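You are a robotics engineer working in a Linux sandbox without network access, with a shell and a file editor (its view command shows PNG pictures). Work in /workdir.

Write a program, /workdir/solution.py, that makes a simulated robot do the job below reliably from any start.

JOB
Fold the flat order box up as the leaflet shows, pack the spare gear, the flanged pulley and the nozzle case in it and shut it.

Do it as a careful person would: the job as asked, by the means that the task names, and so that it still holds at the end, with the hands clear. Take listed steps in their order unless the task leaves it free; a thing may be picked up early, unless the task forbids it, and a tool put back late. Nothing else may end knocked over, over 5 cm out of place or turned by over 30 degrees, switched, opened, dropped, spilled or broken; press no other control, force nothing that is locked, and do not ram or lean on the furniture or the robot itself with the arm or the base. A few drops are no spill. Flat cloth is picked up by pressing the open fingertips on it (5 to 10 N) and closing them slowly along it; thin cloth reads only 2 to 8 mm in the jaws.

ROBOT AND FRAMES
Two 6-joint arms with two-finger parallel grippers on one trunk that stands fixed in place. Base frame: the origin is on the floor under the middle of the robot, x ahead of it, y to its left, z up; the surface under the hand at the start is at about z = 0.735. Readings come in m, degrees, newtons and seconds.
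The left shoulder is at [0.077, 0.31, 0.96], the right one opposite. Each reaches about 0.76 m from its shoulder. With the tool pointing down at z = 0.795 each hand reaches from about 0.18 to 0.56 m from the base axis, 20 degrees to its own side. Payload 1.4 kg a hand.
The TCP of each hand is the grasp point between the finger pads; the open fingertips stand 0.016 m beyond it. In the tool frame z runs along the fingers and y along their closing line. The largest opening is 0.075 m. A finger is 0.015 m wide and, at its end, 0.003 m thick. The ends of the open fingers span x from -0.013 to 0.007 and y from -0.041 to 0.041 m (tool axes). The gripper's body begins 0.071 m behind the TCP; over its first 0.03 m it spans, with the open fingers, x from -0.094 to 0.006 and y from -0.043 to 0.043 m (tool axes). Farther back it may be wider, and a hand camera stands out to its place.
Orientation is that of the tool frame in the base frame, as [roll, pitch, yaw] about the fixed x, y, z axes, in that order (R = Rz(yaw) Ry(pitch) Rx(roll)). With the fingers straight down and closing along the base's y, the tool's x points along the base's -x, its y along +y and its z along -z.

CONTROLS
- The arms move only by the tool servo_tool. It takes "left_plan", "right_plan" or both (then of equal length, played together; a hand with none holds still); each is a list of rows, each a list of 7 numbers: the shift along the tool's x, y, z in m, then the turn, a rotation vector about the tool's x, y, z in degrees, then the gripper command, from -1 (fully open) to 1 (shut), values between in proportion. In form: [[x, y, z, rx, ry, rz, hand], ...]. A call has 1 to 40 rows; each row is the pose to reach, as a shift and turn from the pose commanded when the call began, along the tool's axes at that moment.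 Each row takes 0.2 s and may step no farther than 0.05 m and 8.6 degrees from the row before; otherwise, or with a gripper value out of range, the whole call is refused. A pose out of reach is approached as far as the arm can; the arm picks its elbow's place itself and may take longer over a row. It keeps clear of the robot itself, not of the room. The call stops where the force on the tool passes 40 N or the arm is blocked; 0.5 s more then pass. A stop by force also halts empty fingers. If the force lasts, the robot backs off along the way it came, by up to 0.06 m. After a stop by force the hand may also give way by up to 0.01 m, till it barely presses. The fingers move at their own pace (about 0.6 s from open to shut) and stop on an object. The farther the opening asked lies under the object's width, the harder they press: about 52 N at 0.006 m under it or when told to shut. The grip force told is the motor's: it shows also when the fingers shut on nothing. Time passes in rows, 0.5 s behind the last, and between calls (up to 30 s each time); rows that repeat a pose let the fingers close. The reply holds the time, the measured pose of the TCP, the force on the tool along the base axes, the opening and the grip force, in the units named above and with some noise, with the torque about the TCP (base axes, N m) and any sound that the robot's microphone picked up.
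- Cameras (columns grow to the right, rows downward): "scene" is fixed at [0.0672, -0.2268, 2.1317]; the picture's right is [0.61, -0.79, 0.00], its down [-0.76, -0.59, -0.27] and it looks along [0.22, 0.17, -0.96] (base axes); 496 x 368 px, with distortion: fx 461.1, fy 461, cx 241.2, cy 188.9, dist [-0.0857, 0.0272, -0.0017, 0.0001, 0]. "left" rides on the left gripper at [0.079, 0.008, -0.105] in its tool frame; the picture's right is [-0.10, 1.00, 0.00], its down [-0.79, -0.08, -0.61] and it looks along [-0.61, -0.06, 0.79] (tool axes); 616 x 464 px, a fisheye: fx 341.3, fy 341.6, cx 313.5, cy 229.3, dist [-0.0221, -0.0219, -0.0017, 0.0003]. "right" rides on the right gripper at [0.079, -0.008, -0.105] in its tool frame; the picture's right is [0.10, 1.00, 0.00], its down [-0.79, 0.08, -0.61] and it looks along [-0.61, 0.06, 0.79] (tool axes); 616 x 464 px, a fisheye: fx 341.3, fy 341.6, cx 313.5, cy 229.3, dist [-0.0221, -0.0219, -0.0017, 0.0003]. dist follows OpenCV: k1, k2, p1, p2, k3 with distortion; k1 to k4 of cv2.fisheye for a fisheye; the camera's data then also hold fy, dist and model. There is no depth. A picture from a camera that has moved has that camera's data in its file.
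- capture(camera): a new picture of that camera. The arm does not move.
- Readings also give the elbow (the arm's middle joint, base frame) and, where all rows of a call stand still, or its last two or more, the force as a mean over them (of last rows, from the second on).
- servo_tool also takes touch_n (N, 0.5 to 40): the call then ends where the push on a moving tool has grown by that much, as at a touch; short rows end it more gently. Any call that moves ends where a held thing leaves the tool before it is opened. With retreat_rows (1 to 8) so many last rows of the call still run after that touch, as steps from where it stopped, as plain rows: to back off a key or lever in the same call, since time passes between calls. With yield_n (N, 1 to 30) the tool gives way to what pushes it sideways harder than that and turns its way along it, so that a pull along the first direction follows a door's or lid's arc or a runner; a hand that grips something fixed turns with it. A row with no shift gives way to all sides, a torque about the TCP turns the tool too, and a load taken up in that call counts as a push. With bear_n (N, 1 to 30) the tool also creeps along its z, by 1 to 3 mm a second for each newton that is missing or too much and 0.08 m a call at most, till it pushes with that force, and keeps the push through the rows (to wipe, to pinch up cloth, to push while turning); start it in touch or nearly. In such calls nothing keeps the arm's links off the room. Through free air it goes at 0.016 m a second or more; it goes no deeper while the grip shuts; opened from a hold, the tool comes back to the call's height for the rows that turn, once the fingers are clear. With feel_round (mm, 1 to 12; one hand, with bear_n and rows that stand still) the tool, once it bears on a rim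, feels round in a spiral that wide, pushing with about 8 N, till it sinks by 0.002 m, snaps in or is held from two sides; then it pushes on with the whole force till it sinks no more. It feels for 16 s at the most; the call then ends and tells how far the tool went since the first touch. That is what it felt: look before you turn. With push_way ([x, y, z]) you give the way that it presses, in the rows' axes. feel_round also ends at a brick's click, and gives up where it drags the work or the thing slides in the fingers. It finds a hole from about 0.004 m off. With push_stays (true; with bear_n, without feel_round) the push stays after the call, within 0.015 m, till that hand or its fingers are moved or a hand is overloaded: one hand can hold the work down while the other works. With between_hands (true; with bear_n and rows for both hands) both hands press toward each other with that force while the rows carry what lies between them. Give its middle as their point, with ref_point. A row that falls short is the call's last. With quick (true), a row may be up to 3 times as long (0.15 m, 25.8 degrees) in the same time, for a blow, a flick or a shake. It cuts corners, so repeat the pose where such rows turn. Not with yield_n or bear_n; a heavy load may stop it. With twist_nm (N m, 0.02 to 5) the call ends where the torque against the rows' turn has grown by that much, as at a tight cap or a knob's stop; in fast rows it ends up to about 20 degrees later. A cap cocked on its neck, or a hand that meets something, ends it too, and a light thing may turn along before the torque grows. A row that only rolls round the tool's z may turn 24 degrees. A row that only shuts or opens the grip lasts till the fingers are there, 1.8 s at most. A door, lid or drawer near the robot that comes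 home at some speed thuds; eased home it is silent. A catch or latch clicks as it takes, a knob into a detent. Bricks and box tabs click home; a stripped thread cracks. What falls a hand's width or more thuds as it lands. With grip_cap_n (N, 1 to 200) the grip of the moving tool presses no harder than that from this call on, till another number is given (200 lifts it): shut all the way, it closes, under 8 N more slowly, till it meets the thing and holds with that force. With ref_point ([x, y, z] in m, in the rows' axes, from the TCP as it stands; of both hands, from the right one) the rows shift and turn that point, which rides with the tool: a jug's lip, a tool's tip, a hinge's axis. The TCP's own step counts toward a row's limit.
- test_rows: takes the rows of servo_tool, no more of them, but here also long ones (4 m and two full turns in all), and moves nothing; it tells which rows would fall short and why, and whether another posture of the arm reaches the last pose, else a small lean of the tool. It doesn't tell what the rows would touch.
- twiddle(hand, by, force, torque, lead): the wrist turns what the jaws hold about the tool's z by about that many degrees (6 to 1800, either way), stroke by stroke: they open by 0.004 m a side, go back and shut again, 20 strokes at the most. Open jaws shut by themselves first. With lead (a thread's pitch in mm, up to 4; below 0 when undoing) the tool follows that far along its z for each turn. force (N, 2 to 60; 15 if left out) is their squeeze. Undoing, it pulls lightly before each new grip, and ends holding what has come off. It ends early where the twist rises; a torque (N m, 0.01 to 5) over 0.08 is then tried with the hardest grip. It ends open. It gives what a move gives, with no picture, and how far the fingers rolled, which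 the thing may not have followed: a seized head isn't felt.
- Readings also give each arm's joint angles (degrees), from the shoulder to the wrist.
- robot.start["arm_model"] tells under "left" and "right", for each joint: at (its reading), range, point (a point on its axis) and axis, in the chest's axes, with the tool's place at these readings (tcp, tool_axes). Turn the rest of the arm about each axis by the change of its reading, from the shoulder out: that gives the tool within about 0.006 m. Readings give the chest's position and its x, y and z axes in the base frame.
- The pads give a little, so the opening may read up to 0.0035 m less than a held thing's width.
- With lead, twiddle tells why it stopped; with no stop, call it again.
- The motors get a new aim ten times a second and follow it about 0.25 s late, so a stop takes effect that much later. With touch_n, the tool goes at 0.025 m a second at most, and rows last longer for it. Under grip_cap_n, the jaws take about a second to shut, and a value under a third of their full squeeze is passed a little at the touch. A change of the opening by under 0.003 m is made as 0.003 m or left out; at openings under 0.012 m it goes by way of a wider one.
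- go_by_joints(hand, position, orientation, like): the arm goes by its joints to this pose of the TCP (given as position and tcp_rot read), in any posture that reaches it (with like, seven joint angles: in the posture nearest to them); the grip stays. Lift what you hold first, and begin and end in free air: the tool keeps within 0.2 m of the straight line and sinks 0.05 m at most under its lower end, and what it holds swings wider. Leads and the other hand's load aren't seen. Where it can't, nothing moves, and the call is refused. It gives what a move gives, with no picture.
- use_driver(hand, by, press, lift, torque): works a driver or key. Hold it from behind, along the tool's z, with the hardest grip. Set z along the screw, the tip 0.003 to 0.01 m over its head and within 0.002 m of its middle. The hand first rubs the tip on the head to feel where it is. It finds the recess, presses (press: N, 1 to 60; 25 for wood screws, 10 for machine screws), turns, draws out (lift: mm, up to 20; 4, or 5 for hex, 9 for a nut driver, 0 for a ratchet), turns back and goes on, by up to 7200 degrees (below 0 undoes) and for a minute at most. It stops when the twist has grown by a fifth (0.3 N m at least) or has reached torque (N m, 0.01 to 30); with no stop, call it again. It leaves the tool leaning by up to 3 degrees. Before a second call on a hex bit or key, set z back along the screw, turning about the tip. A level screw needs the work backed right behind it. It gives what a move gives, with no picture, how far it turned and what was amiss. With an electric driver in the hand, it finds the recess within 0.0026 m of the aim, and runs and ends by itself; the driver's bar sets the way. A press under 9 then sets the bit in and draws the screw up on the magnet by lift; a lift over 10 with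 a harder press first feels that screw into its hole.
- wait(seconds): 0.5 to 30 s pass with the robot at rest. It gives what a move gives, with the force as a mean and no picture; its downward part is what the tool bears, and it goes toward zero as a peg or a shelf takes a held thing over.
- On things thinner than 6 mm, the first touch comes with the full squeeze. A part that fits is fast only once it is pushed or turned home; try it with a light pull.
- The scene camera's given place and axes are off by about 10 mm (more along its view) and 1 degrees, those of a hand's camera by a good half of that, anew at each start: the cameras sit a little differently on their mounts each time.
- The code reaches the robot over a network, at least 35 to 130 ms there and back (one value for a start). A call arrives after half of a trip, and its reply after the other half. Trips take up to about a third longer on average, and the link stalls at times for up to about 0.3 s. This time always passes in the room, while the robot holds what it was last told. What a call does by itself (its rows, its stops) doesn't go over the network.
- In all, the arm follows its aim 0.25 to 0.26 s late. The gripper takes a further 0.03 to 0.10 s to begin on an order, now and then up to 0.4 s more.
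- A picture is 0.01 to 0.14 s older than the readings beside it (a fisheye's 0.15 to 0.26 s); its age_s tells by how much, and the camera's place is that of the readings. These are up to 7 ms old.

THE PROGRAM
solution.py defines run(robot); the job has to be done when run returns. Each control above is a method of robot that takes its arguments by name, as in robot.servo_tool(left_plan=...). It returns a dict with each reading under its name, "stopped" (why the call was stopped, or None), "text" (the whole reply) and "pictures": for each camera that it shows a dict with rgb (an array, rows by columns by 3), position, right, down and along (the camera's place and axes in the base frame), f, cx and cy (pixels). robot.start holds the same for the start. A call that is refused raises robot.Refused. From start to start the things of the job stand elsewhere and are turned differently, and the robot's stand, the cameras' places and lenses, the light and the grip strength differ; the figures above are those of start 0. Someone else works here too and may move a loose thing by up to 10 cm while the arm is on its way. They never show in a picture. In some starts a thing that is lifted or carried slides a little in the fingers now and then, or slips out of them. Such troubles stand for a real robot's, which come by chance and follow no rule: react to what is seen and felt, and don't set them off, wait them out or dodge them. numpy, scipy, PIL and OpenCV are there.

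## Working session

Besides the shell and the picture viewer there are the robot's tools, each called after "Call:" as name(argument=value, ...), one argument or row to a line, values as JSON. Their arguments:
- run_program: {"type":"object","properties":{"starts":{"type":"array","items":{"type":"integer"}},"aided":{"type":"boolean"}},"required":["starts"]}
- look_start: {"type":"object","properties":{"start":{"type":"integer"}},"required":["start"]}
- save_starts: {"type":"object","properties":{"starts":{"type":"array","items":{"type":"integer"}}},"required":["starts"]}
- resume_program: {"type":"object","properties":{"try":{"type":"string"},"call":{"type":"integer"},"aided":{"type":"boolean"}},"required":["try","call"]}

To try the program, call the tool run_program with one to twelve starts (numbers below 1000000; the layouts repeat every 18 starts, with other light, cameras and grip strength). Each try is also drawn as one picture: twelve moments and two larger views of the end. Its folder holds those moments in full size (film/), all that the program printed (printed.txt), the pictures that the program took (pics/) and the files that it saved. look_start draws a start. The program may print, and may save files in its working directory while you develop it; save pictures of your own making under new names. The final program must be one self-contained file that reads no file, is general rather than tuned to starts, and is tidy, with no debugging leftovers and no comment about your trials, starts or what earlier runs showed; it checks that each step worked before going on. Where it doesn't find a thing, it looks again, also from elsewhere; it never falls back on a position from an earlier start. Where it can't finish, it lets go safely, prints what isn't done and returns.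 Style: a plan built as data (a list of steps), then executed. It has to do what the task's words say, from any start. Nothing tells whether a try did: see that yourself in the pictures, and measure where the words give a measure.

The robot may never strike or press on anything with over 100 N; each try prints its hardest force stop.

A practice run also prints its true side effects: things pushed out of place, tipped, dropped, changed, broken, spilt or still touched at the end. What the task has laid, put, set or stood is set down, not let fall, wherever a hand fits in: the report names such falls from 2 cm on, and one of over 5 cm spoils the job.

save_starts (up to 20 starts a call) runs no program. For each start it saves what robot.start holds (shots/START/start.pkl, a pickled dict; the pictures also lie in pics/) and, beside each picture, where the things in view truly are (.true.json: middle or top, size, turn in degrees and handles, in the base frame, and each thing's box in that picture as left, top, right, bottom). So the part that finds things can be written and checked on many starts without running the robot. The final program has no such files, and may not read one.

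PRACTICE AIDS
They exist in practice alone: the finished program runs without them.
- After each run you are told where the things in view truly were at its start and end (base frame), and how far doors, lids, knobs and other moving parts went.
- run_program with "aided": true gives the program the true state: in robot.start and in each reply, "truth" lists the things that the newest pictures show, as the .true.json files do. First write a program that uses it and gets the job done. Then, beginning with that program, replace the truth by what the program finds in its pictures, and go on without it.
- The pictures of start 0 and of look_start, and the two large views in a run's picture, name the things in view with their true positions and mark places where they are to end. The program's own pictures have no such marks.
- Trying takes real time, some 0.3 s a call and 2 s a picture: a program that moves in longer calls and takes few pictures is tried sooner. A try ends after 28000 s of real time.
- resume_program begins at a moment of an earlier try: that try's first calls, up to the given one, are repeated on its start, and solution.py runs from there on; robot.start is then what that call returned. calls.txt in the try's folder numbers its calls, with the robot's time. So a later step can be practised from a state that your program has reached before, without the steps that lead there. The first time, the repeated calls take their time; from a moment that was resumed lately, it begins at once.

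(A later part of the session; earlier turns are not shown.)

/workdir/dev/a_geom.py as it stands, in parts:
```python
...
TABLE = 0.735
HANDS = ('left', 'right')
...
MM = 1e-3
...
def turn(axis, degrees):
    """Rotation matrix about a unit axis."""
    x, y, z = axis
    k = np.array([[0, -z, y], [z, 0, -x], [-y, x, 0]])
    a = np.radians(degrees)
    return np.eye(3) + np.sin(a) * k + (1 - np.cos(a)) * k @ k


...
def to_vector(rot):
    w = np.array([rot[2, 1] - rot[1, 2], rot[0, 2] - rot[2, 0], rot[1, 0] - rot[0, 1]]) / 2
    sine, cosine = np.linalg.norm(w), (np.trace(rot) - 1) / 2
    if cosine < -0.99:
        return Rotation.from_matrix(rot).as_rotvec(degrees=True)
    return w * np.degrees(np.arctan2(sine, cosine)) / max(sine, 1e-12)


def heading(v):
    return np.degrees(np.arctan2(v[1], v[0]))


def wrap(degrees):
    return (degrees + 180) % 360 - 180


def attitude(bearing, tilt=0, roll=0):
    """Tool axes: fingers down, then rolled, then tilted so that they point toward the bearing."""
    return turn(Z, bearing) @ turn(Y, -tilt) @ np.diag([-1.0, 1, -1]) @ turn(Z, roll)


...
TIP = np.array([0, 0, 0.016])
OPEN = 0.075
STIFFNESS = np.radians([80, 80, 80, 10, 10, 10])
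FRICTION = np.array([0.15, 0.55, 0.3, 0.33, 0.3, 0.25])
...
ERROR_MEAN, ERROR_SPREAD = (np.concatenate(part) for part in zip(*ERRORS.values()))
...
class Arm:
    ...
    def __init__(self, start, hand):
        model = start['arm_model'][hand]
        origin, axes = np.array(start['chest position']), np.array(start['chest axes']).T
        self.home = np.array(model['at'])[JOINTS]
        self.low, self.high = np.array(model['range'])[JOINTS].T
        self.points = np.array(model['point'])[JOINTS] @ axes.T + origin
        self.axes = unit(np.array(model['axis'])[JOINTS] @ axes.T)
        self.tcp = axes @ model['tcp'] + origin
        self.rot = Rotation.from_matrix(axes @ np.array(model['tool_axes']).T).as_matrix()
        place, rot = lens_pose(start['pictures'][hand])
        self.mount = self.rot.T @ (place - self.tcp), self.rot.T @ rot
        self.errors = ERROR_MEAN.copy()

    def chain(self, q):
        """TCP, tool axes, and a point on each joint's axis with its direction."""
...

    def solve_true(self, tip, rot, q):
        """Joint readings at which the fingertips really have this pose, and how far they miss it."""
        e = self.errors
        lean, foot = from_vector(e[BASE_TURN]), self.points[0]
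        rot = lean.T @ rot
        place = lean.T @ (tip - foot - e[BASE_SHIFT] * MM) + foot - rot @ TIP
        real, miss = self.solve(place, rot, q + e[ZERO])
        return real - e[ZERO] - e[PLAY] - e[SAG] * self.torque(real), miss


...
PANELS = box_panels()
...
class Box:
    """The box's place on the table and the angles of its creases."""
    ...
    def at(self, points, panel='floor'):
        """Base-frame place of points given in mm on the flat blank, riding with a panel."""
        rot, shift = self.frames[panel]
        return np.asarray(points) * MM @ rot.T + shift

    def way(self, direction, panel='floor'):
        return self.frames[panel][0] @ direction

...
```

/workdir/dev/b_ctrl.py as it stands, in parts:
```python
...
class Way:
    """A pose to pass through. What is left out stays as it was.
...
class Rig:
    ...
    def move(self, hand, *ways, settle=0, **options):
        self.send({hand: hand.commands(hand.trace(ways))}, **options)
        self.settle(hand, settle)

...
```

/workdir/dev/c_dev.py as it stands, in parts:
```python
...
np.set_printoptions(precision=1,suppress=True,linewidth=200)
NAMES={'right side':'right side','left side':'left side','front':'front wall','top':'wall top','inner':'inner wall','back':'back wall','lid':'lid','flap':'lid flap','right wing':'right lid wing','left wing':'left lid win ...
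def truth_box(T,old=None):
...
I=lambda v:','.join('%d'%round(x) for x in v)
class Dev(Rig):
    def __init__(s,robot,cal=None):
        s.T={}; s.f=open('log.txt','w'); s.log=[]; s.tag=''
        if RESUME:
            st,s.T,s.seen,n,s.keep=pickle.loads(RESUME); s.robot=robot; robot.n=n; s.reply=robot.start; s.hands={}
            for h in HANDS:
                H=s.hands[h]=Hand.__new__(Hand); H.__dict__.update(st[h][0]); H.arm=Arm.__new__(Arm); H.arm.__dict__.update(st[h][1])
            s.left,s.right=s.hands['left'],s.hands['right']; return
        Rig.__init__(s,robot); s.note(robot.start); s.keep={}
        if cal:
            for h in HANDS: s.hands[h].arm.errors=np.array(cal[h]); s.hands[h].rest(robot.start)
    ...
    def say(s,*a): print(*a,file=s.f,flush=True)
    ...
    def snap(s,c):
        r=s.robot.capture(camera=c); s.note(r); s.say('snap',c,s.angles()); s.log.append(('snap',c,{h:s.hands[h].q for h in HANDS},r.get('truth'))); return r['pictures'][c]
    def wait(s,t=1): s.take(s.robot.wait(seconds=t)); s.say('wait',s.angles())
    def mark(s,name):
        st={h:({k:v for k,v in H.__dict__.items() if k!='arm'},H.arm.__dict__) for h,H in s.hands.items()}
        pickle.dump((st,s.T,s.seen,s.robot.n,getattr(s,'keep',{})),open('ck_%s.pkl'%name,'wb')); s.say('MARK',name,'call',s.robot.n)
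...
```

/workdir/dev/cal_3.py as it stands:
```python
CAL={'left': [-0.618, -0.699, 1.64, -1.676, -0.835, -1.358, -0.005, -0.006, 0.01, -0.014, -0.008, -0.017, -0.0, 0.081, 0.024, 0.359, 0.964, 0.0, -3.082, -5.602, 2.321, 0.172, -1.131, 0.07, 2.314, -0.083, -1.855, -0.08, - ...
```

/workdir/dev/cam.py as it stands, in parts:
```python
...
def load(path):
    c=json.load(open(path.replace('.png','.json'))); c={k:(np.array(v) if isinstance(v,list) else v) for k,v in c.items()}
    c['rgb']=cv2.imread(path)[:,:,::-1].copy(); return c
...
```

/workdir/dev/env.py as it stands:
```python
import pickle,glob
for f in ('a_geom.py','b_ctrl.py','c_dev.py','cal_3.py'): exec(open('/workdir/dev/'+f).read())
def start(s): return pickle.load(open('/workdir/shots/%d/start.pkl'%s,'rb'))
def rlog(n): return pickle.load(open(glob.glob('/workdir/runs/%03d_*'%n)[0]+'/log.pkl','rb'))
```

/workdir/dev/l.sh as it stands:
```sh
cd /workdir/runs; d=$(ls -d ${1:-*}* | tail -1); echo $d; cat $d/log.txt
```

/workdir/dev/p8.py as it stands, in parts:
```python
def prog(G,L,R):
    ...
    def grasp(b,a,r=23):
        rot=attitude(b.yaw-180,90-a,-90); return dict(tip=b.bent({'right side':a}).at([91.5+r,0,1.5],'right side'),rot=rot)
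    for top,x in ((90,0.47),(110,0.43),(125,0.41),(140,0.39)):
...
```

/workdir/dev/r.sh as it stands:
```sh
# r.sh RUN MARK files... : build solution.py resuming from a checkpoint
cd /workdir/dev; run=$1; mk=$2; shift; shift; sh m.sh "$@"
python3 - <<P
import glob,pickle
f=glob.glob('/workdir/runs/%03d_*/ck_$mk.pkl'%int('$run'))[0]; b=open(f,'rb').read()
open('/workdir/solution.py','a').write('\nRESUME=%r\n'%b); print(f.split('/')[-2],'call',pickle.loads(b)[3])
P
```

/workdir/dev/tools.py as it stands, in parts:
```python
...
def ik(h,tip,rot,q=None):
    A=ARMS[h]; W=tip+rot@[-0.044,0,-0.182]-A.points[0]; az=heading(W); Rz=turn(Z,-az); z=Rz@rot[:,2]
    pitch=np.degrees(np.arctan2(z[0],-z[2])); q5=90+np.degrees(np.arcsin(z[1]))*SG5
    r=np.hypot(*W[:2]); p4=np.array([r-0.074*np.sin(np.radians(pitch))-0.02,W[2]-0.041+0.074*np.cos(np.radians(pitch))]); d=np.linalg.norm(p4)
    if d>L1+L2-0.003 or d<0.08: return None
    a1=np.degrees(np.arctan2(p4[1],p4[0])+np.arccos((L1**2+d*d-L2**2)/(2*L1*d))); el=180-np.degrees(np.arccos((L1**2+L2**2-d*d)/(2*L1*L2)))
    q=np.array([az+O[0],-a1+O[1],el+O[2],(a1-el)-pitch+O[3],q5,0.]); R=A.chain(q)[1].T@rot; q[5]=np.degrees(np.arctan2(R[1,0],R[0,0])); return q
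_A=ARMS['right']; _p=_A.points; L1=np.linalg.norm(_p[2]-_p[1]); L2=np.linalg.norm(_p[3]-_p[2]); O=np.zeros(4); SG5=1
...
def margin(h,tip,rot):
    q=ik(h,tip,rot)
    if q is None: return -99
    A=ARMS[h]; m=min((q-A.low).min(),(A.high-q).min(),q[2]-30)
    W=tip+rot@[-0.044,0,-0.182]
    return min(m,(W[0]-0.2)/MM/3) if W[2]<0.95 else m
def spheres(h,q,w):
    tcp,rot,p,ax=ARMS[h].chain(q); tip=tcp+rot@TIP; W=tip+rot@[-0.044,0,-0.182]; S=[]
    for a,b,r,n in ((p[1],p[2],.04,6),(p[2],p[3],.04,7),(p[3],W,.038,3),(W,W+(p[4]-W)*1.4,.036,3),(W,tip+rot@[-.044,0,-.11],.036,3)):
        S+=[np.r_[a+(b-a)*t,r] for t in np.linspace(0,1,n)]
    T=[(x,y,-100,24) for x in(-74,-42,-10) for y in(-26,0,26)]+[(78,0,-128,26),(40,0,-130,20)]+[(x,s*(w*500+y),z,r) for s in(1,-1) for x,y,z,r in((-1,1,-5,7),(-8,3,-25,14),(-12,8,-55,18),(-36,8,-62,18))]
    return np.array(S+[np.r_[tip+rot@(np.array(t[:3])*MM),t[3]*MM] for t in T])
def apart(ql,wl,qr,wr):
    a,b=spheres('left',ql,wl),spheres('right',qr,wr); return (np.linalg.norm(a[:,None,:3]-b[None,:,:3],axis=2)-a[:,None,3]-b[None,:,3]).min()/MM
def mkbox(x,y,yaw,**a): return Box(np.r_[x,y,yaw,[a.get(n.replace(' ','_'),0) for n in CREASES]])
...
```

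```bash
cd /workdir; python3 - <<'P'
s=open('dev/tools.py').read()
s=s.replace("q5=90+np.degrees(np.arcsin(z[1]))*SG5","sg=1 if h=='right' else -1; q5=90+np.degrees(np.arcsin(z[1]))*SG5*sg").replace("q=np.array([az+O[0],","q=np.array([sg*az+O[0],").replace("q[5]=np.degrees(np.arctan2(R[1,0],R[0,0])); return q","q[5]=np.degrees(np.arctan2(R[1,0],R[0,0]))*np.sign(A.axes[5]@A.rot[:,2]); return q")
s+='''
def flap(b,p,s):
    par,(px,py),(dx,dy),o=PANELS[p]; h=np.array([dy,-dx,0.]); H=np.array([px,py,1.5])+s*h
    return b.at(H,par),b.way(np.array([dx,dy,0.]),par),b.way(Z,par),b.way(h,par)
def pinch(b,p,s,a,r,lean,flip):
    H,d,n,h=flap(b,p,s); R=turn(h,a); d,n=R@d,R@n; z=turn(n,lean)@-d; y=n*flip
    return H+d*r*MM,np.array([np.cross(y,z),y,z]).T
def rock(b,p,s,phi,lean,flip):
    H,d,n,h=flap(b,p,s); R=turn(h,phi); e,u=R@d,R@n; z=turn(e,lean)@-u; y=e*flip
    return H-d*.022+e*.035,np.array([np.cross(y,z),y,z]).T
'''
open('dev/tools.py','w').write(s)
exec(s)
rng=np.random.default_rng(0)
for k in range(2):
    h=HANDS[k%2]; q=ARMS[h].home+rng.uniform(-25,25,6); c=ARMS[h].chain(q); print(q,ik(h,c[0]+c[1]@TIP,c[1])-q, ARMS[h].low, ARMS[h].high)
for c in ((400,-170),(400,-130),(370,-130),(430,-130)):
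  for yaw in (180,195,205,215,225,240):
    b=mkbox(*c,yaw); row=[]
    for p in ('right side','left side'):
        for h,f,angs,leans in (('right',lambda s,a,l,f:rock(b,p,s,a,l,f),(0,25),(-10,0,10)),('left',lambda s,a,l,f:pinch(b,p,s,a,25,l,f),(28,60,90,120,155),(-45,-30,-15,0,15,30,45))):
            best=max((min(margin(h,*f(s,a,l,fl)) for a in angs),s,l,fl) for s in(-50,0,50) for l in leans for fl in(1,-1)); row.append('%4d(s%3d l%3d f%2d)'%best)
    print(c,yaw,*row)
P
```

```text
[-26.3  13.   58.8  49.  106.3 -12.3] [-0. -0. -0.  0. -0.  0.] [-148.  -88.    2.  -88.    2. -118.] [173. 118. 175.  88. 178. 118.]
[ 35.2  24.9  93.6  96.6 105.5   5. ] [-0. -0.  0.  0.  0. -0.] [-148.  -88.    2.  -88.    2. -118.] [173. 118. 175.  88. 178. 118.]
(400, -170) 180   31(s 50 l-10 f 1)  -32(s 50 l-45 f-1)   41(s  0 l 10 f-1)  -99(s 50 l 45 f 1)
(400, -170) 195   32(s  0 l-10 f-1)  -19(s-50 l-45 f 1)   37(s-50 l 10 f-1)  -99(s 50 l 45 f 1)
(400, -170) 205   32(s-50 l 10 f-1)  -16(s-50 l-45 f 1)   37(s 50 l-10 f 1)  -55(s  0 l 45 f 1)
(400, -170) 215   33(s  0 l 10 f-1)  -21(s  0 l-45 f 1)   39(s  0 l-10 f 1)   23(s  0 l 45 f-1)
(400, -170) 225   36(s  0 l 10 f-1)  -28(s 50 l-45 f 1)   42(s-50 l-10 f 1)   26(s 50 l 45 f-1)
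(400, -170) 240   42(s  0 l 10 f-1)  -99(s 50 l 45 f 1)   49(s-50 l-10 f 1)   18(s  0 l 45 f-1)
(400, -130) 180   31(s 50 l-10 f 1)  -21(s 50 l-30 f-1)   41(s 50 l 10 f-1)  -99(s 50 l 45 f 1)
(400, -130) 195   30(s-50 l-10 f-1)  -19(s-50 l-45 f 1)   35(s  0 l 10 f-1)  -99(s 50 l 45 f 1)
(400, -130) 205   30(s 50 l-10 f-1)  -16(s-50 l-45 f 1)   33(s 50 l-10 f 1)   -1(s-50 l 45 f-1)
(400, -130) 215   30(s-50 l 10 f-1)  -11(s-50 l-45 f 1)   34(s  0 l-10 f 1)   22(s  0 l 45 f-1)
(400, -130) 225   32(s  0 l 10 f-1)  -16(s  0 l-45 f 1)   38(s-50 l-10 f 1)   31(s 50 l 45 f-1)
(400, -130) 240   38(s 50 l 10 f-1)  -32(s 50 l-45 f-1)   44(s-50 l-10 f 1)   21(s 50 l 45 f-1)
(370, -130) 180   21(s 50 l  0 f 1)  -24(s 50 l-30 f-1)   45(s 50 l 10 f-1)  -99(s 50 l 45 f 1)
(370, -130) 195   33(s-50 l-10 f-1)  -29(s-50 l-45 f 1)   40(s-50 l 10 f-1)  -32(s-50 l 45 f 1)
(370, -130) 205   33(s  0 l-10 f-1)  -25(s-50 l-30 f 1)   38(s-50 l 10 f-1)   12(s-50 l 45 f-1)
(370, -130) 215   33(s-50 l 10 f-1)  -21(s-50 l-45 f 1)   40(s 50 l-10 f 1)   24(s 50 l 45 f-1)
(370, -130) 225   35(s-50 l 10 f-1)  -26(s  0 l-45 f 1)   42(s  0 l-10 f 1)   27(s 50 l 45 f-1)
(370, -130) 240   39(s  0 l 10 f-1)  -99(s 50 l 45 f 1)   47(s-50 l-10 f 1)   20(s 50 l 45 f-1)
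(430, -130) 180   31(s-50 l-10 f 1)  -21(s 50 l-45 f-1)   32(s 50 l 10 f-1)  -99(s 50 l 45 f 1)
(430, -130) 195   27(s  0 l-10 f-1)   -9(s-50 l-45 f 1)   22(s  0 l 10 f 1)  -99(s 50 l 45 f 1)
(430, -130) 205   26(s-50 l 10 f 1)   -6(s-50 l-45 f 1)   18(s-50 l  0 f 1)  -47(s-50 l 45 f 1)
(430, -130) 215   27(s  0 l 10 f 1)   -1(s-50 l-45 f 1)   23(s  0 l-10 f-1)   20(s-50 l 45 f-1)
(430, -130) 225   29(s 50 l 10 f-1)   -6(s  0 l-45 f 1)   29(s-50 l-10 f 1)   28(s  0 l 45 f-1)
(430, -130) 240   36(s 50 l 10 f-1)  -38(s 50 l-45 f-1)   39(s-50 l-10 f 1)   21(s  0 l 45 f-1)
```

```bash
cd /workdir; cat > dev/e_ops.py <<'E'

def crease(b,p,s=0):
    par,(px,py),(dx,dy),o=PANELS[p]; h=np.array([dy,-dx,0.]); H=np.array([px,py,1.5])+s*h
    return b.at(H,par),b.way(np.array([dx,dy,0.]),par),b.way(Z,par),b.way(h,par)
def frame(y,z): return np.array([np.cross(y,z),y,z]).T
def pinch_pose(b,p,s,a,r,lean,flip):
    H,d,n,h=crease(b,p,s); R=turn(h,a); d,n=R@d,R@n
    return dict(tip=H+d*r*MM,rot=frame(n*flip,turn(n,lean)@-d))
def pin_rock(G,R,p,s,r,lean,flip,N=22,cap=10,tops=(0,5,10,15,20,25,30),back=21,side=2):
    b=G.box; H,d,n,h=crease(b,p,s); A=H-d*back*MM+n*0.0015
    def pose(phi,F,w=None,at=0.0,push=0):
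        ph=np.radians(max(phi,0)); w=w or (-back*np.cos(ph)*-1+np.sqrt(r**2-(back*np.sin(ph))**2))*MM
        T=turn(h,phi); e,u=T@d,T@n; f=-F*Z-d*push
        return dict(tip=A+e*w/2,rot=frame(e*flip,turn(e,lean)@-u),force=f,moment=np.cross(e*w*(at-0.5),-F*Z))
    G.tag='_'; k=pose(-2.3,0,0.075)
    G.move(R,Way(k['tip']+Z*0.05,k['rot'],0.075),Way(k['tip']+Z*0.008,pace=0.01),settle=2)
    G.tag='down'; G.move(R,Way(**k,pace=0.003),Way(**pose(-2.3,5,0.075,0.5)),Way(**pose(-2.3,N,0.075,0.1)))
    G.tag='shut'; G.move(R,Way(width=0),Way(**pose(-2.3,N,None,0.1),rows=8),grip_cap_n=cap)
    for phi in tops:
        G.tag='phi%d'%phi; G.move(R,Way(**pose(phi,N,push=side),spin=2.5))
        if R.gap<0.045: break
    G.tag='rel'; k=pose(8,N,0.075); G.move(R,Way(width=0.075,rows=2),Way(**k),Way(**pose(8,0,0.075)),Way(k['tip']+Z*0.01+d*0.006),grip_cap_n=200)
    G.move(R,Way(R.tip+Z*0.05)); G.wait(1)
E
cat > dev/p9.py <<'E'
def prog(G,L,R):
    pin_rock(G,R,'right side',-20,48,-5,1,tops=(0,5,10,15,20,25))
    G.mark('a'); G.snap('right')
E
cat > dev/m.sh <<'E'
cd /workdir/dev; cat a_geom.py b_ctrl.py c_dev.py cal_3.py e_ops.py "$@" > ../solution.py
E
sh dev/m.sh p9.py; python3 dev/dry.py
```

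```text
dry run: calls 8
```

Call:
run_program(
  starts=[3],
  aided=true,
)

```text
start 3: the program ran to its end; ended at 29 s after 13 calls; force stops 0; side effects: none; picture: runs/026_start3/film.png
truly, at the start (base frame, m): flat order box middle [0.489, -0.182, 0.736], turned 177.0 degrees; spare gear middle [0.403, 0.12, 0.754], turned -78.0 degrees; flat order box inside top [0.489, -0.184, 0.738], turned 177.0 degrees; flanged pulley middle [0.484, 0.138, 0.754], turned -78.0 degrees; nozzle case middle [0.565, 0.156, 0.754], turned -74.0 degrees; flat order box right side middle [0.373, -0.176, 0.736], turned to 0.0 degrees (shut 90.0, open 0.0); flat order box right front ear middle [0.379, -0.074, 0.736], turned to -0.0 degrees (shut 90.0, open 0.0); flat order box right back ear middle [0.368, -0.276, 0.736], turned to 0.0 degrees (shut 90.0, open 0.0); flat order box front wall middle [0.494, -0.082, 0.736], turned to -0.0 degrees (shut 90.0, open 0.0); flat order box wall top middle [0.496, -0.054, 0.736], turned to -0.0 degrees (shut 90.0, open 0.0); flat order box inner wall middle [0.497, -0.028, 0.736], turned to 0.0 degrees (shut 90.0, open 0.0); flat order box back wall middle [0.483, -0.283, 0.736], turned to -0.0 degrees (shut 90.0, open 0.0); flat order box right lid wing middle [0.373, -0.376, 0.736], turned to 0.0 degrees (shut 90.0, open 0.0); flat order box lid middle [0.478, -0.378, 0.736], turned to 0.0 degrees (shut 90.0, open 0.0); flat order box left side middle [0.604, -0.189, 0.736], turned to 0.0 degrees (shut 90.0, open 0.0); flat order box left front ear middle [0.61, -0.087, 0.736], turned to -0.0 degrees (shut 90.0, open 0.0)
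truly, at the end (base frame, m): flat order box middle [0.494, -0.183, 0.736], turned 176.0 degrees; spare gear middle [0.403, 0.12, 0.754], turned -78.0 degrees; flat order box inside top [0.494, -0.185, 0.738], turned 176.0 degrees; flanged pulley middle [0.484, 0.138, 0.754], turned -78.0 degrees; nozzle case middle [0.565, 0.156, 0.754], turned -74.0 degrees; flat order box right side middle [0.379, -0.176, 0.743], turned to 14.7 degrees (shut 90.0, open 0.0); flat order box right back ear middle [0.373, -0.276, 0.743], turned to 0.1 degrees (shut 90.0, open 0.0); flat order box right front ear middle [0.386, -0.074, 0.743], turned to 0.0 degrees (shut 90.0, open 0.0); flat order box back wall middle [0.487, -0.284, 0.737], turned to 0.1 degrees (shut 90.0, open 0.0); flat order box front wall middle [0.5, -0.083, 0.737], turned to 0.0 degrees (shut 90.0, open 0.0); flat order box right lid wing middle [0.376, -0.375, 0.737], turned to 0.0 degrees (shut 90.0, open 0.0); flat order box wall top middle [0.502, -0.055, 0.737], turned to 0.0 degrees (shut 90.0, open 0.0); flat order box inner wall middle [0.503, -0.028, 0.737], turned to 0.0 degrees (shut 90.0, open 0.0); flat order box lid middle [0.481, -0.379, 0.737], turned to -0.1 degrees (shut 90.0, open 0.0); flat order box left side middle [0.609, -0.19, 0.737], turned to 0.0 degrees (shut 90.0, open 0.0); flat order box left back ear middle [0.603, -0.29, 0.737], turned to 0.3 degrees (shut 90.0, open 0.0)
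truly, parts that move: flat order box right side turns from 90 (shut) to 0 (open) degrees: 0 at the start, 0 to 39 on the way, 14.7 at the end; flat order box right front ear turns from 90 (shut) to 0 (open) degrees: -0 at the start, -0 to -0 on the way, 0 at the end; flat order box right back ear turns from 90 (shut) to 0 (open) degrees: 0 at the start, 0 to 0.1 on the way, 0.1 at the end; flat order box front wall turns from 90 (shut) to 0 (open) degrees: -0 at the start, -0 to 0.1 on the way, 0 at the end; flat order box wall top turns from 90 (shut) to 0 (open) degrees: -0 at the start, -0 to -0 on the way, 0 at the end; flat order box inner wall turns from 90 (shut) to 0 (open) degrees: 0 at the start, 0 to 0 on the way, 0 at the end; flat order box back wall turns from 90 (shut) to 0 (open) degrees: -0 at the start, -0 to 0.1 on the way, 0.1 at the end; flat order box right lid wing turns from 90 (shut) to 0 (open) degrees: 0 at the start, 0 to 0 on the way, 0 at the end
```

```bash
cd /workdir; sh dev/l.sh
```

```text
026_start3
down r 114,21,-1 e -6,-1,3 F 2.2,0.0,-24.2 w75  @489,-182,736 177 t0
shut r 108,21,0 e -6,-1,2 F 2.3,-0.0,-22.0 w69  @486,-182,736 177 t0
phi0 r 107,20,1 e -5,-1,2 F 1.0,-0.0,-23.0 w68 rs=4
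phi5 r 106,20,4 e -4,0,2 F 1.0,-0.1,-22.5 w67 rs=11
phi10 r 105,20,7 e -3,0,2 F 1.0,-0.2,-20.5 w66 rs=17
phi15 r 103,20,9 e -2,0,3 F 0.8,-0.1,-20.7 w65 rs=25
phi20 r 101,20,11 e -2,0,3 F 0.6,-0.2,-20.4 w64 rs=32
phi25 r 98,20,13 e -1,0,4 F 0.1,-0.3,-19.3 w63 rs=39
rel r 122,21,17 e -4,0,1 F -0.3,0.3,0.1 w75 rs=15 @494,-183,736 176 t0
rel r 120,20,67 e -2,1,1 F -0.3,0.1,2.3 w75 rs=15
wait rs=15
MARK a call 12
snap right rs=15
```

```bash
cd /workdir; python3 - <<'P'
s=open('dev/a_geom.py').read()
s=s.replace('''    def solve_true(self''','''    def posture(self, tip, rot):
        """Joint angles, in closed form and with the elbow up, for a fingertip pose; None if it is out of reach."""
        return self.plane_angles(tip, rot, self.offsets)

    def plane_angles(self, tip, rot, offsets):
        foot, shoulder, elbow, wrist = self.points[:4]
        centre = tip + rot @ WRIST
        bearing = heading(centre - foot)
        ahead, aside, up = turn(Z, -bearing) @ rot[:, 2]
        pitch = np.arctan2(ahead, -up)
        out = np.hypot(*(centre - foot)[:2]) - np.hypot(*(shoulder - foot)[:2]) - WRIST_LINK * np.sin(pitch)
        high = centre[2] - shoulder[2] + WRIST_LINK * np.cos(pitch)
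        upper, fore, span = np.linalg.norm(elbow - shoulder), np.linalg.norm(wrist - elbow), np.hypot(out, high)
        if not 0.08 < span < upper + fore - 0.003:
            return None
        rise = np.arctan2(high, out) + np.arccos((upper ** 2 + span ** 2 - fore ** 2) / (2 * upper * span))
        bend = np.arccos((span ** 2 - upper ** 2 - fore ** 2) / (2 * upper * fore))
        side = np.sign(self.axes[0, 2])
        q = np.r_[side * bearing, np.degrees([-rise, bend, rise - bend - pitch, side * np.arcsin(aside)]), 0] + offsets
        rest = self.chain(q)[1].T @ rot
        q[5] += heading(rest[:, 0]) * np.sign(self.axes[5] @ self.rot[:, 2])
        return q

    def ease(self, tip, rot):
        """How many degrees a pose leaves to the nearest joint limit."""
        q = self.posture(tip, rot)
        if q is None:
            return -99
        centre = tip + rot @ WRIST
        return min((q - self.low).min(), (self.high - q).min(), q[2] - 25,
                   (centre[0] - 0.19) / MM if centre[2] < 0.97 else 99)

    def solve_true(self''')
s=s.replace('''        self.errors = ERROR_MEAN.copy()
''','''        self.errors = ERROR_MEAN.copy()
        self.offsets = np.r_[(self.home - self.plane_angles(self.tcp + self.rot @ TIP, self.rot, np.zeros(6)))[:5], 0]
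''')
s=s.replace("OPEN = 0.075\n","WRIST, WRIST_LINK = np.array([-0.044, 0, -0.182]), 0.074\nOPEN = 0.075\n")
open('dev/a_geom.py','w').write(s)
exec(open('dev/tools.py').read())
rng=np.random.default_rng(0)
for k in range(4):
    h=HANDS[k%2]; q=ARMS[h].home+rng.uniform(-25,25,6); c=ARMS[h].chain(q); print(ARMS[h].posture(c[0]+c[1]@TIP,c[1])-q)
A=ARMS['right']
for k in range(18):
    import json
    t=[t for t in json.load(open('shots/%d/pics/000_scene.true.json'%k))['things'] if t['name']=='flat order box']
    if not t: continue
    t=t[0]; b=mkbox(t['centre'][0]*1e3,t['centre'][1]*1e3,t['yaw']); p='right side'; e=mkbox(430,-170,115)
    r=max((min(A.ease(*rock(b,p,s,a,l,f)) for a in(0,33)),s,l,f) for s in(-50,0,50) for l in(-15,0,15) for f in(1,-1))
    q=max((min([A.ease(*pinch(b,p,s,a,25,l,f)) for a in(33,60)]+[A.ease(*pinch(e,p,s,a,25,l,f)) for a in(90,125,158)]),s,l,f) for s in(-50,0,50) for l in(-45,-30,-15,0,15,30,45) for f in(1,-1))
    print(k,b.state[:3],'%d %d %d %d'%r,'|','%d %d %d %d'%q)
P
```

```text
[ -0.    0.   -0.1   0.  -31.3   1.7]
[ -0.   -0.    0.    0.  -31.6  -0.7]
[ -0.    0.   -0.    0.  -36.3   5.1]
[ -0.    0.   -0.1   0.  -17.1  -1.2]
0 [ 456. -183.  148.] 37 -50 -15 1 | 21 50 30 -1
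1 [ 484. -169.  158.] 24 -50 -15 1 | 21 50 30 -1
2 [ 485. -198. -174.] 11 50 -15 -1 | 2 0 0 -1
3 [ 489. -182.  177.] 14 0 -15 -1 | 14 50 15 -1
4 [ 455. -156.  155.] 33 -50 -15 1 | 21 50 30 -1
5 [ 478. -170. -178.] 13 0 -15 -1 | 8 50 15 -1
6 [ 477. -163.  147.] 36 -50 -15 1 | 21 50 30 -1
7 [ 505. -191.  164.] 14 -50 -15 1 | 20 0 15 -1
8 [ 460. -178. -176.] 16 0 -15 -1 | 2 0 0 -1
9 [ 451. -170.  173.] 20 -50 -15 1 | 3 0 0 -1
10 [ 480. -173.  167.] 18 -50 -15 1 | 20 0 15 -1
11 [ 470. -181.  169.] 18 -50 -15 1 | 19 50 15 -1
12 [ 458. -189. -150.] 17 0 15 1 | -15 -50 0 -1
13 [ 487. -176. -174.] 10 50 -15 -1 | 4 0 0 -1
14 [ 471. -171.  150.] 34 -50 -15 1 | 21 50 30 -1
15 [ 471. -177.  166.] 20 -50 -15 1 | 19 50 15 -1
16 [ 483. -194.  169.] 17 -50 -15 -1 | 19 50 15 -1
17 [ 455. -176.  153.] 34 -50 -15 1 | 21 50 30 -1
```

```bash
cd /workdir; sed -i 's/side \* np.arcsin(aside)/-side * np.arcsin(aside)/' dev/a_geom.py; python3 - <<'P'
exec(open('dev/tools.py').read())
rng=np.random.default_rng(0)
for k in range(2):
    h=HANDS[k%2]; q=ARMS[h].home+rng.uniform(-25,25,6); c=ARMS[h].chain(q); print(ARMS[h].posture(c[0]+c[1]@TIP,c[1])-q)
P
cat >> dev/e_ops.py <<'E'
def choose(hand,options,poses):
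    sc=[(min(hand.arm.ease(k['tip'],k['rot']) for k in poses(*o)),o) for o in options]
    return max(sc,key=lambda v:v[0])
from itertools import product
def moved(b,x,y,yaw,t=1): return Box(np.r_[b.state[:3]+t*np.array([x-b.state[0],y-b.state[1],wrap(yaw-b.yaw)]),b.state[3:]])
def enter(G,R,p,s,r,lean,flip,el=None):
    """slide the lower finger under a raised flap along the table and pinch it"""
    b=G.box; a=b.angle[p]; H,d,n,h=crease(b,p,s); el=el or max(a+12,32)
    k=pinch_pose(b,p,s,el,0,lean,flip); rot=k['rot']; up=rot[:,1]*flip; w=0.026
    edge=H+turn(h,a)@d*r*MM-n*0.0015; hgt=edge[2]-TABLE
    depth=min(0.024,(hgt-0.004)/-rot[2,2]); low=edge+rot[:,2]*depth; t=low+up*w/2
    G.tag='_'; G.move(R,Way(t+d*0.03+Z*0.05,rot,w),Way(t+d*0.03+Z*0.001,pace=0.01),settle=2)
    G.tag='in'; G.move(R,Way(t,pace=0.006),settle=1)
    rr=r-depth*-(rot[:,2]@(turn(h,el)@d))/MM
    G.tag='pinch'; G.move(R,Way(width=0,**pinch_pose(b,p,s,el,rr,lean,flip),rows=3),Way(rows=3))
    return el,rr
E
cat > dev/p9.py <<'E'
def prog(G,L,R):
    p='right side'; b=G.box; e=moved(b,430,-170,115)
    m,o=choose(R,product((-50,0,50),(-30,-15,0,15,30),(1,-1)),lambda s,l,f:[pinch_pose(b,p,s,a,30,l,f) for a in(32,60)]+[pinch_pose(e,p,s,a,30,l,f) for a in(90,125,160)])
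    G.say(m,o); s,l,f=o
    el,r=enter(G,R,p,s,48,l,f); G.say(el,r); G.snap('right')
    G.tag='up'; G.move(R,*[Way(**pinch_pose(b,p,s,a,r,l,f),force=[0,0,-2]) for a in(45,60,75)])
    G.tag='carry'; G.move(R,*[Way(**pinch_pose(moved(b,430,-170,115,t),p,s,80,r,l,f),force=[0,0,-1],spin=4) for t in np.linspace(0,1,8)])
    G.mark('b')
    for aa in((90,105,120),(130,140,150),(155,160)):
        G.tag='over%d'%aa[-1]; G.move(R,*[Way(**pinch_pose(e,p,s,a,r,l,f),force=[0,0,-2]) for a in aa])
    G.say('rot',to_vector(R.rot@R.pose()[1].T)); G.snap('right')
    G.tag='back'; G.move(R,*[Way(**pinch_pose(e,p,s,a,r,l,f),force=[0,0,0]) for a in(140,120,100,85)],Way(width=0.03,rows=3)); G.move(R,Way(R.tip+Z*0.06)); G.wait(2)
    G.mark('c')
    pin_rock(G,R,'left side',0,48,0,-1,N=18,cap=9,tops=(10,20,27,33)); G.mark('d')
E
sh dev/r.sh 26 a p9.py; python3 dev/dry.py; cat /tmp/dry/log.txt | head -3
```

```text
[-0.   0.  -0.1  0.  -0.  -0. ]
[-0. -0.  0.  0.  0. -0.]
026_start3 call 12Traceback (most recent call last):
  File "/workdir/dev/dry.py", line 29, in <module>
    r=Fake(); N['run'](r); print('dry run: calls',r.n)
              ~~~~~~~~^^^
  File "<string>", line 504, in run
  File "<string>", line 557, in prog
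  File "<string>", line 540, in choose
  File "<string>", line 540, in <genexpr>
  File "<string>", line 175, in ease
  File "<string>", line 152, in posture
AttributeError: 'Arm' object has no attribute 'offsets'
```

```bash
cd /workdir; python3 - <<'P'
s=open('dev/c_dev.py').read()
s=s.replace("H.arm.__dict__.update(st[h][1])","H.arm.__dict__.update(st[h][1]); A=H.arm; A.offsets=np.r_[(A.home-A.plane_angles(A.tcp+A.rot@TIP,A.rot,np.zeros(6)))[:5],0]")
open('dev/c_dev.py','w').write(s)
P
sh dev/r.sh 26 a p9.py; python3 dev/dry.py; cat /tmp/dry/log.txt | head -3
```

```text
026_start3 call 12
dry run: calls 12
TROUBLE the right hand cannot reach [ 0.6 -0.2  0.8] [ 18.  72.  29.  76.  87. -53.]
14.895088599001326 (50, 15, -1)
   !! ['']
   !! ['']
```

Call:
resume_program(
  try="026_start3",
  call=12,
  aided=true,
)

```text
start 3: the program ran to its end; ended at 33 s after 2 calls; force stops 0; side effects: none; picture: runs/027_start3/film.png
truly, at the start (base frame, m): flat order box middle [0.489, -0.182, 0.736], turned 177.0 degrees; spare gear middle [0.403, 0.12, 0.754], turned -78.0 degrees; flat order box inside top [0.489, -0.184, 0.738], turned 177.0 degrees; flanged pulley middle [0.484, 0.138, 0.754], turned -78.0 degrees; nozzle case middle [0.565, 0.156, 0.754], turned -74.0 degrees; flat order box right side middle [0.373, -0.176, 0.736], turned to 0.0 degrees (shut 90.0, open 0.0); flat order box right front ear middle [0.379, -0.074, 0.736], turned to -0.0 degrees (shut 90.0, open 0.0); flat order box right back ear middle [0.368, -0.276, 0.736], turned to 0.0 degrees (shut 90.0, open 0.0); flat order box front wall middle [0.494, -0.082, 0.736], turned to -0.0 degrees (shut 90.0, open 0.0); flat order box wall top middle [0.496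, -0.054, 0.736], turned to -0.0 degrees (shut 90.0, open 0.0); flat order box inner wall middle [0.497, -0.028, 0.736], turned to 0.0 degrees (shut 90.0, open 0.0); flat order box back wall middle [0.483, -0.283, 0.736], turned to -0.0 degrees (shut 90.0, open 0.0); flat order box right lid wing middle [0.373, -0.376, 0.736], turned to 0.0 degrees (shut 90.0, open 0.0); flat order box lid middle [0.478, -0.378, 0.736], turned to 0.0 degrees (shut 90.0, open 0.0); flat order box left side middle [0.604, -0.189, 0.736], turned to 0.0 degrees (shut 90.0, open 0.0); flat order box left front ear middle [0.61, -0.087, 0.736], turned to -0.0 degrees (shut 90.0, open 0.0)
truly, at the end (base frame, m): flat order box middle [0.494, -0.183, 0.736], turned 176.0 degrees; spare gear middle [0.403, 0.12, 0.754], turned -78.0 degrees; flat order box inside top [0.494, -0.185, 0.738], turned 176.0 degrees; flanged pulley middle [0.484, 0.138, 0.754], turned -78.0 degrees; nozzle case middle [0.565, 0.156, 0.754], turned -74.0 degrees; flat order box right front ear middle [0.386, -0.074, 0.743], turned to 0.0 degrees (shut 90.0, open 0.0); flat order box right side middle [0.379, -0.176, 0.743], turned to 14.7 degrees (shut 90.0, open 0.0); flat order box right back ear middle [0.373, -0.276, 0.743], turned to 0.1 degrees (shut 90.0, open 0.0); flat order box front wall middle [0.5, -0.083, 0.737], turned to 0.0 degrees (shut 90.0, open 0.0); flat order box wall top middle [0.502, -0.055, 0.737], turned to 0.0 degrees (shut 90.0, open 0.0); flat order box inner wall middle [0.503, -0.028, 0.737], turned to 0.0 degrees (shut 90.0, open 0.0); flat order box back wall middle [0.487, -0.284, 0.737], turned to 0.1 degrees (shut 90.0, open 0.0); flat order box right lid wing middle [0.376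, -0.375, 0.737], turned to 0.0 degrees (shut 90.0, open 0.0); flat order box left front ear middle [0.615, -0.088, 0.737], turned to 0.1 degrees (shut 90.0, open 0.0); flat order box left side middle [0.609, -0.19, 0.737], turned to 0.0 degrees (shut 90.0, open 0.0); order board middle [0.479, 0.137, 0.74], turned -78.0 degrees
truly, parts that move: flat order box right side turns from 90 (shut) to 0 (open) degrees: 0 at the start, 0 to 39 on the way, 14.7 at the end; flat order box right front ear turns from 90 (shut) to 0 (open) degrees: -0 at the start, -0 to -0 on the way, 0 at the end; flat order box right back ear turns from 90 (shut) to 0 (open) degrees: 0 at the start, 0 to 0.1 on the way, 0.1 at the end; flat order box front wall turns from 90 (shut) to 0 (open) degrees: -0 at the start, -0 to 0.1 on the way, 0 at the end; flat order box wall top turns from 90 (shut) to 0 (open) degrees: -0 at the start, -0 to -0 on the way, 0 at the end; flat order box inner wall turns from 90 (shut) to 0 (open) degrees: 0 at the start, 0 to 0 on the way, 0 at the end; flat order box back wall turns from 90 (shut) to 0 (open) degrees: -0 at the start, -0 to 0.1 on the way, 0.1 at the end; flat order box right lid wing turns from 90 (shut) to 0 (open) degrees: 0 at the start, 0 to 0 on the way, 0 at the end
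```

```bash
cd /workdir; sh dev/l.sh
```

```text
027_start3
14.895088599001326 (50, 15, -1)
   !! ["right hand out of reach, approached as far as the arm can: row 15 (row 15: the arm would meet the robot's body; short by 0.009 m and 0.0 degrees)"]
TROUBLE a move was stopped: it fell short
snap scene rs=15 @494,-183,736 176 t0
```

```bash
cd /workdir; cat > dev/p10.py <<'E'
def rows_for(H,poses):
    p,A=H.command; return [np.r_[A.T@(t-R@TIP-p),to_vector(A.T@R),g].tolist() for t,R,g in poses]
def prog(G,L,R):
    rng=np.random.default_rng(1); out=[]
    for H in(L,R): H.arm.errors=ERROR_MEAN*0
    n=0
    while n<70:
        t=np.array([0.45,rng.uniform(-0.4,0.05),rng.uniform(0.74,0.86)]); rot=attitude(rng.uniform(-70,70),rng.uniform(10,70),rng.choice([-90,0,90]))
        P=[(t-X*0.012*k,rot,-1) for k in range(26)]; P=[p for p in P if (lambda q:q is not None and (q>R.arm.low+3).all() and (q<R.arm.high-3).all())(R.arm.posture(*p[:2]))]
        if len(P)<15: continue
        n+=1
        try: r=G.robot.test_rows(right_plan=rows_for(R,P)); out.append(('body',P,r['text'] if isinstance(r,dict) else r))
        except G.robot.Refused as e: out.append(('body',P,'REF '+str(e)))
    n=0
    while n<110:
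        c=np.array([rng.uniform(0.34,0.44),rng.uniform(-0.15,0.0),0.76]); u=turn(Z,rng.uniform(50,130))@X
        rl=attitude(heading(-u)+rng.uniform(-50,50),rng.uniform(0,45),rng.choice([-90,0,90,180])); rr=attitude(heading(u)+rng.uniform(-50,50),rng.uniform(0,45),rng.choice([-90,0,90,180])); gl,gr=rng.choice([-1,1],2)
        PL=[(c+u*d,rl,gl) for d in np.arange(0.16,0.0,-0.005)]; PR=[(c-u*d,rr,gr) for d in np.arange(0.16,0.0,-0.005)]
        if min(min(H.arm.ease(*P[k][:2]) for k in(0,15,31)) for H,P in((L,PL),(R,PR)))<4: continue
        n+=1
        try: r=G.robot.test_rows(left_plan=rows_for(L,PL),right_plan=rows_for(R,PR)); out.append(('arms',PL,PR,r['text'] if isinstance(r,dict) else r))
        except G.robot.Refused as e: out.append(('arms',PL,PR,'REF '+str(e)))
    pickle.dump(out,open('probe.pkl','wb')); G.say(out[0][-1]); G.say(out[1][-1]); G.say(out[-1][-1]); G.say(out[-2][-1])
E
sh dev/m.sh p10.py
```

```text
(no output)
```

Call:
run_program(
  starts=[3],
  aided=true,
)

```text
start 3: the program ran to its end; ended at 9 s after 180 calls; force stops 0; side effects: none; picture: runs/028_start3/film.png
truly, at the start (base frame, m): flat order box middle [0.489, -0.182, 0.736], turned 177.0 degrees; spare gear middle [0.403, 0.12, 0.754], turned -78.0 degrees; flat order box inside top [0.489, -0.184, 0.738], turned 177.0 degrees; flanged pulley middle [0.484, 0.138, 0.754], turned -78.0 degrees; nozzle case middle [0.565, 0.156, 0.754], turned -74.0 degrees; flat order box right side middle [0.373, -0.176, 0.736], turned to 0.0 degrees (shut 90.0, open 0.0); flat order box right front ear middle [0.379, -0.074, 0.736], turned to -0.0 degrees (shut 90.0, open 0.0); flat order box right back ear middle [0.368, -0.276, 0.736], turned to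 0.0 degrees (shut 90.0, open 0.0); flat order box front wall middle [0.494, -0.082, 0.736], turned to -0.0 degrees (shut 90.0, open 0.0); flat order box wall top middle [0.496, -0.054, 0.736], turned to -0.0 degrees (shut 90.0, open 0.0); flat order box inner wall middle [0.497, -0.028, 0.736], turned to 0.0 degrees (shut 90.0, open 0.0); flat order box back wall middle [0.483, -0.283, 0.736], turned to -0.0 degrees (shut 90.0, open 0.0); flat order box right lid wing middle [0.373, -0.376, 0.736], turned to 0.0 degrees (shut 90.0, open 0.0); flat order box lid middle [0.478, -0.378, 0.736], turned to 0.0 degrees (shut 90.0, open 0.0); flat order box left side middle [0.604, -0.189, 0.736], turned to 0.0 degrees (shut 90.0, open 0.0); flat order box left front ear middle [0.61, -0.087, 0.736], turned to -0.0 degrees (shut 90.0, open 0.0)
truly, at the end (base frame, m): flat order box middle [0.489, -0.182, 0.736], turned 177.0 degrees; spare gear middle [0.403, 0.12, 0.754], turned -78.0 degrees; flat order box inside top [0.489, -0.184, 0.738], turned 177.0 degrees; flanged pulley middle [0.484, 0.138, 0.754], turned -78.0 degrees; nozzle case middle [0.565, 0.156, 0.754], turned -74.0 degrees; flat order box right side middle [0.373, -0.176, 0.736], turned to 0.0 degrees (shut 90.0, open 0.0); flat order box right front ear middle [0.379, -0.074, 0.736], turned to -0.0 degrees (shut 90.0, open 0.0); flat order box right back ear middle [0.368, -0.276, 0.736], turned to 0.0 degrees (shut 90.0, open 0.0); flat order box front wall middle [0.494, -0.082, 0.736], turned to -0.0 degrees (shut 90.0, open 0.0); flat order box wall top middle [0.496, -0.054, 0.736], turned to -0.0 degrees (shut 90.0, open 0.0); flat order box inner wall middle [0.497, -0.028, 0.736], turned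 to 0.0 degrees (shut 90.0, open 0.0); flat order box back wall middle [0.483, -0.283, 0.736], turned to -0.0 degrees (shut 90.0, open 0.0); flat order box right lid wing middle [0.373, -0.376, 0.736], turned to 0.0 degrees (shut 90.0, open 0.0); flat order box lid middle [0.478, -0.378, 0.736], turned to 0.0 degrees (shut 90.0, open 0.0); flat order box left side middle [0.604, -0.189, 0.736], turned to 0.0 degrees (shut 90.0, open 0.0); flat order box left front ear middle [0.61, -0.087, 0.736], turned to -0.0 degrees (shut 90.0, open 0.0)
truly, parts that move: flat order box right side turns from 90 (shut) to 0 (open) degrees: 0 at the start, 0 to 0 on the way, 0 at the end; flat order box right front ear turns from 90 (shut) to 0 (open) degrees: -0 at the start, -0 to -0 on the way, -0 at the end; flat order box right back ear turns from 90 (shut) to 0 (open) degrees: 0 at the start, 0 to 0 on the way, 0 at the end; flat order box front wall turns from 90 (shut) to 0 (open) degrees: -0 at the start, -0 to -0 on the way, -0 at the end; flat order box wall top turns from 90 (shut) to 0 (open) degrees: -0 at the start, -0 to -0 on the way, -0 at the end; flat order box inner wall turns from 90 (shut) to 0 (open) degrees: 0 at the start, 0 to 0 on the way, 0 at the end; flat order box back wall turns from 90 (shut) to 0 (open) degrees: -0 at the start, -0 to -0 on the way, -0 at the end; flat order box right lid wing turns from 90 (shut) to 0 (open) degrees: 0 at the start, 0 to 0 on the way, 0 at the end
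```

```bash
cd /workdir; sh dev/l.sh | cut -c1-900
```

```text
028_start3
right hand would fall short: row 19, 20, 21, 22, 23, 24, 25, 26 (row 19: the arm would meet the robot's body; short by 0.012 m and 0.0 degrees; no clear posture reaches the last pose from here)
right hand would fall short: row 17, 18, 19, 20, 21, 22, 23, 24, 25, 26 (row 17: the arm would meet the robot's body; short by 0.004 m and 0.0 degrees; no clear posture reaches the last pose from here)
every row is in reach
every row is in reach
```

```bash
cd /workdir; python3 - <<'P'
exec(open('dev/tools.py').read()); import re
for h in HANDS: ARMS[h].errors=ERROR_MEAN*0
D=pickle.load(open('runs/028_start3/probe.pkl','rb')); rows=[]
for d in D:
    if d[0]!='body': continue
    m=re.search(r"row (\d+): the arm would meet the robot's body; short by ([\d.]+)",d[2])
    if not m: continue
    t,R,g=d[1][int(m[1])-1]; t=t+X*float(m[2]); q=ARMS['right'].posture(t,R); S=spheres('right',q,.075)[12:]; c=ARMS['right'].chain(q)
    W=t+R@WRIST; k=np.argmin(S[:,0]-S[:,3]); rows.append(np.r_[W*1e3,c[2][3]*1e3,(S[k,0]-S[k,3])*1e3,S[k,2]*1e3,k])
rows=np.array(rows); np.set_printoptions(precision=0)
for r in rows[np.argsort(rows[:,2])][::2]: print(I(r[:3]),'|',I(r[3:6]),'|',I(r[6:]))
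A=[];nf=[]
for d in D:
    if d[0]!='arms': continue
    m=re.search(r"row (\d+): ([^;]*); short by ([\d.]+)",d[3]); k=int(m[1])-1 if m else 31
    a=apart(ARMS['left'].posture(*d[1][k][:2]),(1-d[1][k][2])*.0375,ARMS['right'].posture(*d[2][k][:2]),(1-d[2][k][2])*.0375)
    (A if m else nf).append((round(a),round(np.linalg.norm(d[1][k][0]-d[2][k][0])*1e3),m[2][-9:] if m else ''))
print(sorted(A)); print(sorted(a[0] for a in nf))
P
```

```text
256,-465,836 | 256,-464,910 | 168,810,19
251,-417,879 | 232,-405,949 | 170,848,19
139,-3,904 | 136,-15,977 | 96,977,0
196,-5,912 | 208,21,981 | 88,870,19
170,-401,919 | 149,-382,987 | 109,987,0
182,-424,924 | 166,-408,994 | 111,800,19
210,-92,925 | 196,-112,994 | 135,874,19
172,-13,925 | 192,38,975 | 85,904,19
204,-415,929 | 190,-403,1001 | 150,1001,0
195,71,931 | 192,63,1005 | 152,1005,0
287,-234,934 | 272,-239,1007 | 161,854,19
251,-183,948 | 223,-200,1014 | 160,845,19
211,-92,948 | 209,-95,1022 | 79,873,19
192,-38,952 | 184,-55,1024 | 144,1024,0
255,-333,954 | 230,-329,1024 | 160,850,19
185,-124,957 | 153,-170,1005 | 85,922,19
197,-156,960 | 158,-197,1007 | 118,1007,0
239,-131,960 | 212,-157,1025 | 166,836,19
201,-26,963 | 173,-80,1006 | 133,1006,0
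179,-38,966 | 173,-51,1039 | 61,871,19
151,-139,972 | 141,-156,1044 | 101,1044,0
199,-103,975 | 206,-94,1048 | 102,929,19
204,4,978 | 200,-4,1052 | 72,901,19
217,-433,981 | 225,-439,1055 | 157,878,19
170,-79,983 | 161,-96,1055 | 121,1055,0
196,21,988 | 197,23,1062 | 86,894,19
179,-263,988 | 151,-272,1056 | 111,1056,0
174,-110,990 | 176,-107,1064 | 90,877,19
167,-199,991 | 141,-224,1056 | 101,1056,0
193,-34,996 | 188,-43,1070 | 148,1070,0
183,-109,1009 | 166,-135,1077 | 94,907,19
213,-104,1010 | 214,-101,1085 | 113,933,19
190,-234,1035 | 166,-246,1104 | 105,937,19
173,-366,1038 | 160,-359,1111 | 51,951,19
[(-34, 70, 'other arm'), (-32, 60, 'other arm'), (-32, 70, 'other arm'), (-30, 20, 'other arm'), (-28, 10, 'other arm'), (-26, 30, 'other arm'), (-25, 40, 'other arm'), (-24, 40, 'other arm'), (-22, 10, 'other arm'), (-22, 50, 'other arm'), (-20, 80, 'other arm'), (-18, 30, 'other arm'), (-14, 140, 'other arm'), (-13, 70, 'other arm'), (-13, 90, 'other arm'), (-7, 50, 'other arm'), (-5, 60, 'other arm'), (-5, 110, 'other arm'), (-5, 130, 'other arm'), (-4, 130, 'other arm'), (0, 110, 'other arm'), (2, 110, 'other arm'), (8, 130, 'other arm'), (184, 320, "ot's body"), (217, 320, "ot's body"), (233, 320, "ot's body"), (241, 320, "ot's body"), (244, 320, "ot's body"), (296, 320, "ot's body")]
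[-68, -65, -64, -60, -58, -58, -57, -56, -55, -55, -54, -53, -52, -51, -50, -50, -49, -48, -47, -45, -43, -41, -41, -41, -39, -38, -34, -34, -33, -33, -32, -32, -30, -30, -30, -29, -28, -28, -27, -25, -25, -25, -24, -24, -23, -23, -23, -22, -22, -22, -22, -22, -21, -20, -20, -19, -19, -19, -19, -18, -16, -15, -14, -14, -14, -13, -12, -11, -10, -8, -7, -3, -1, -1, 1, 1, 2, 6, 9, 19, 20]
```

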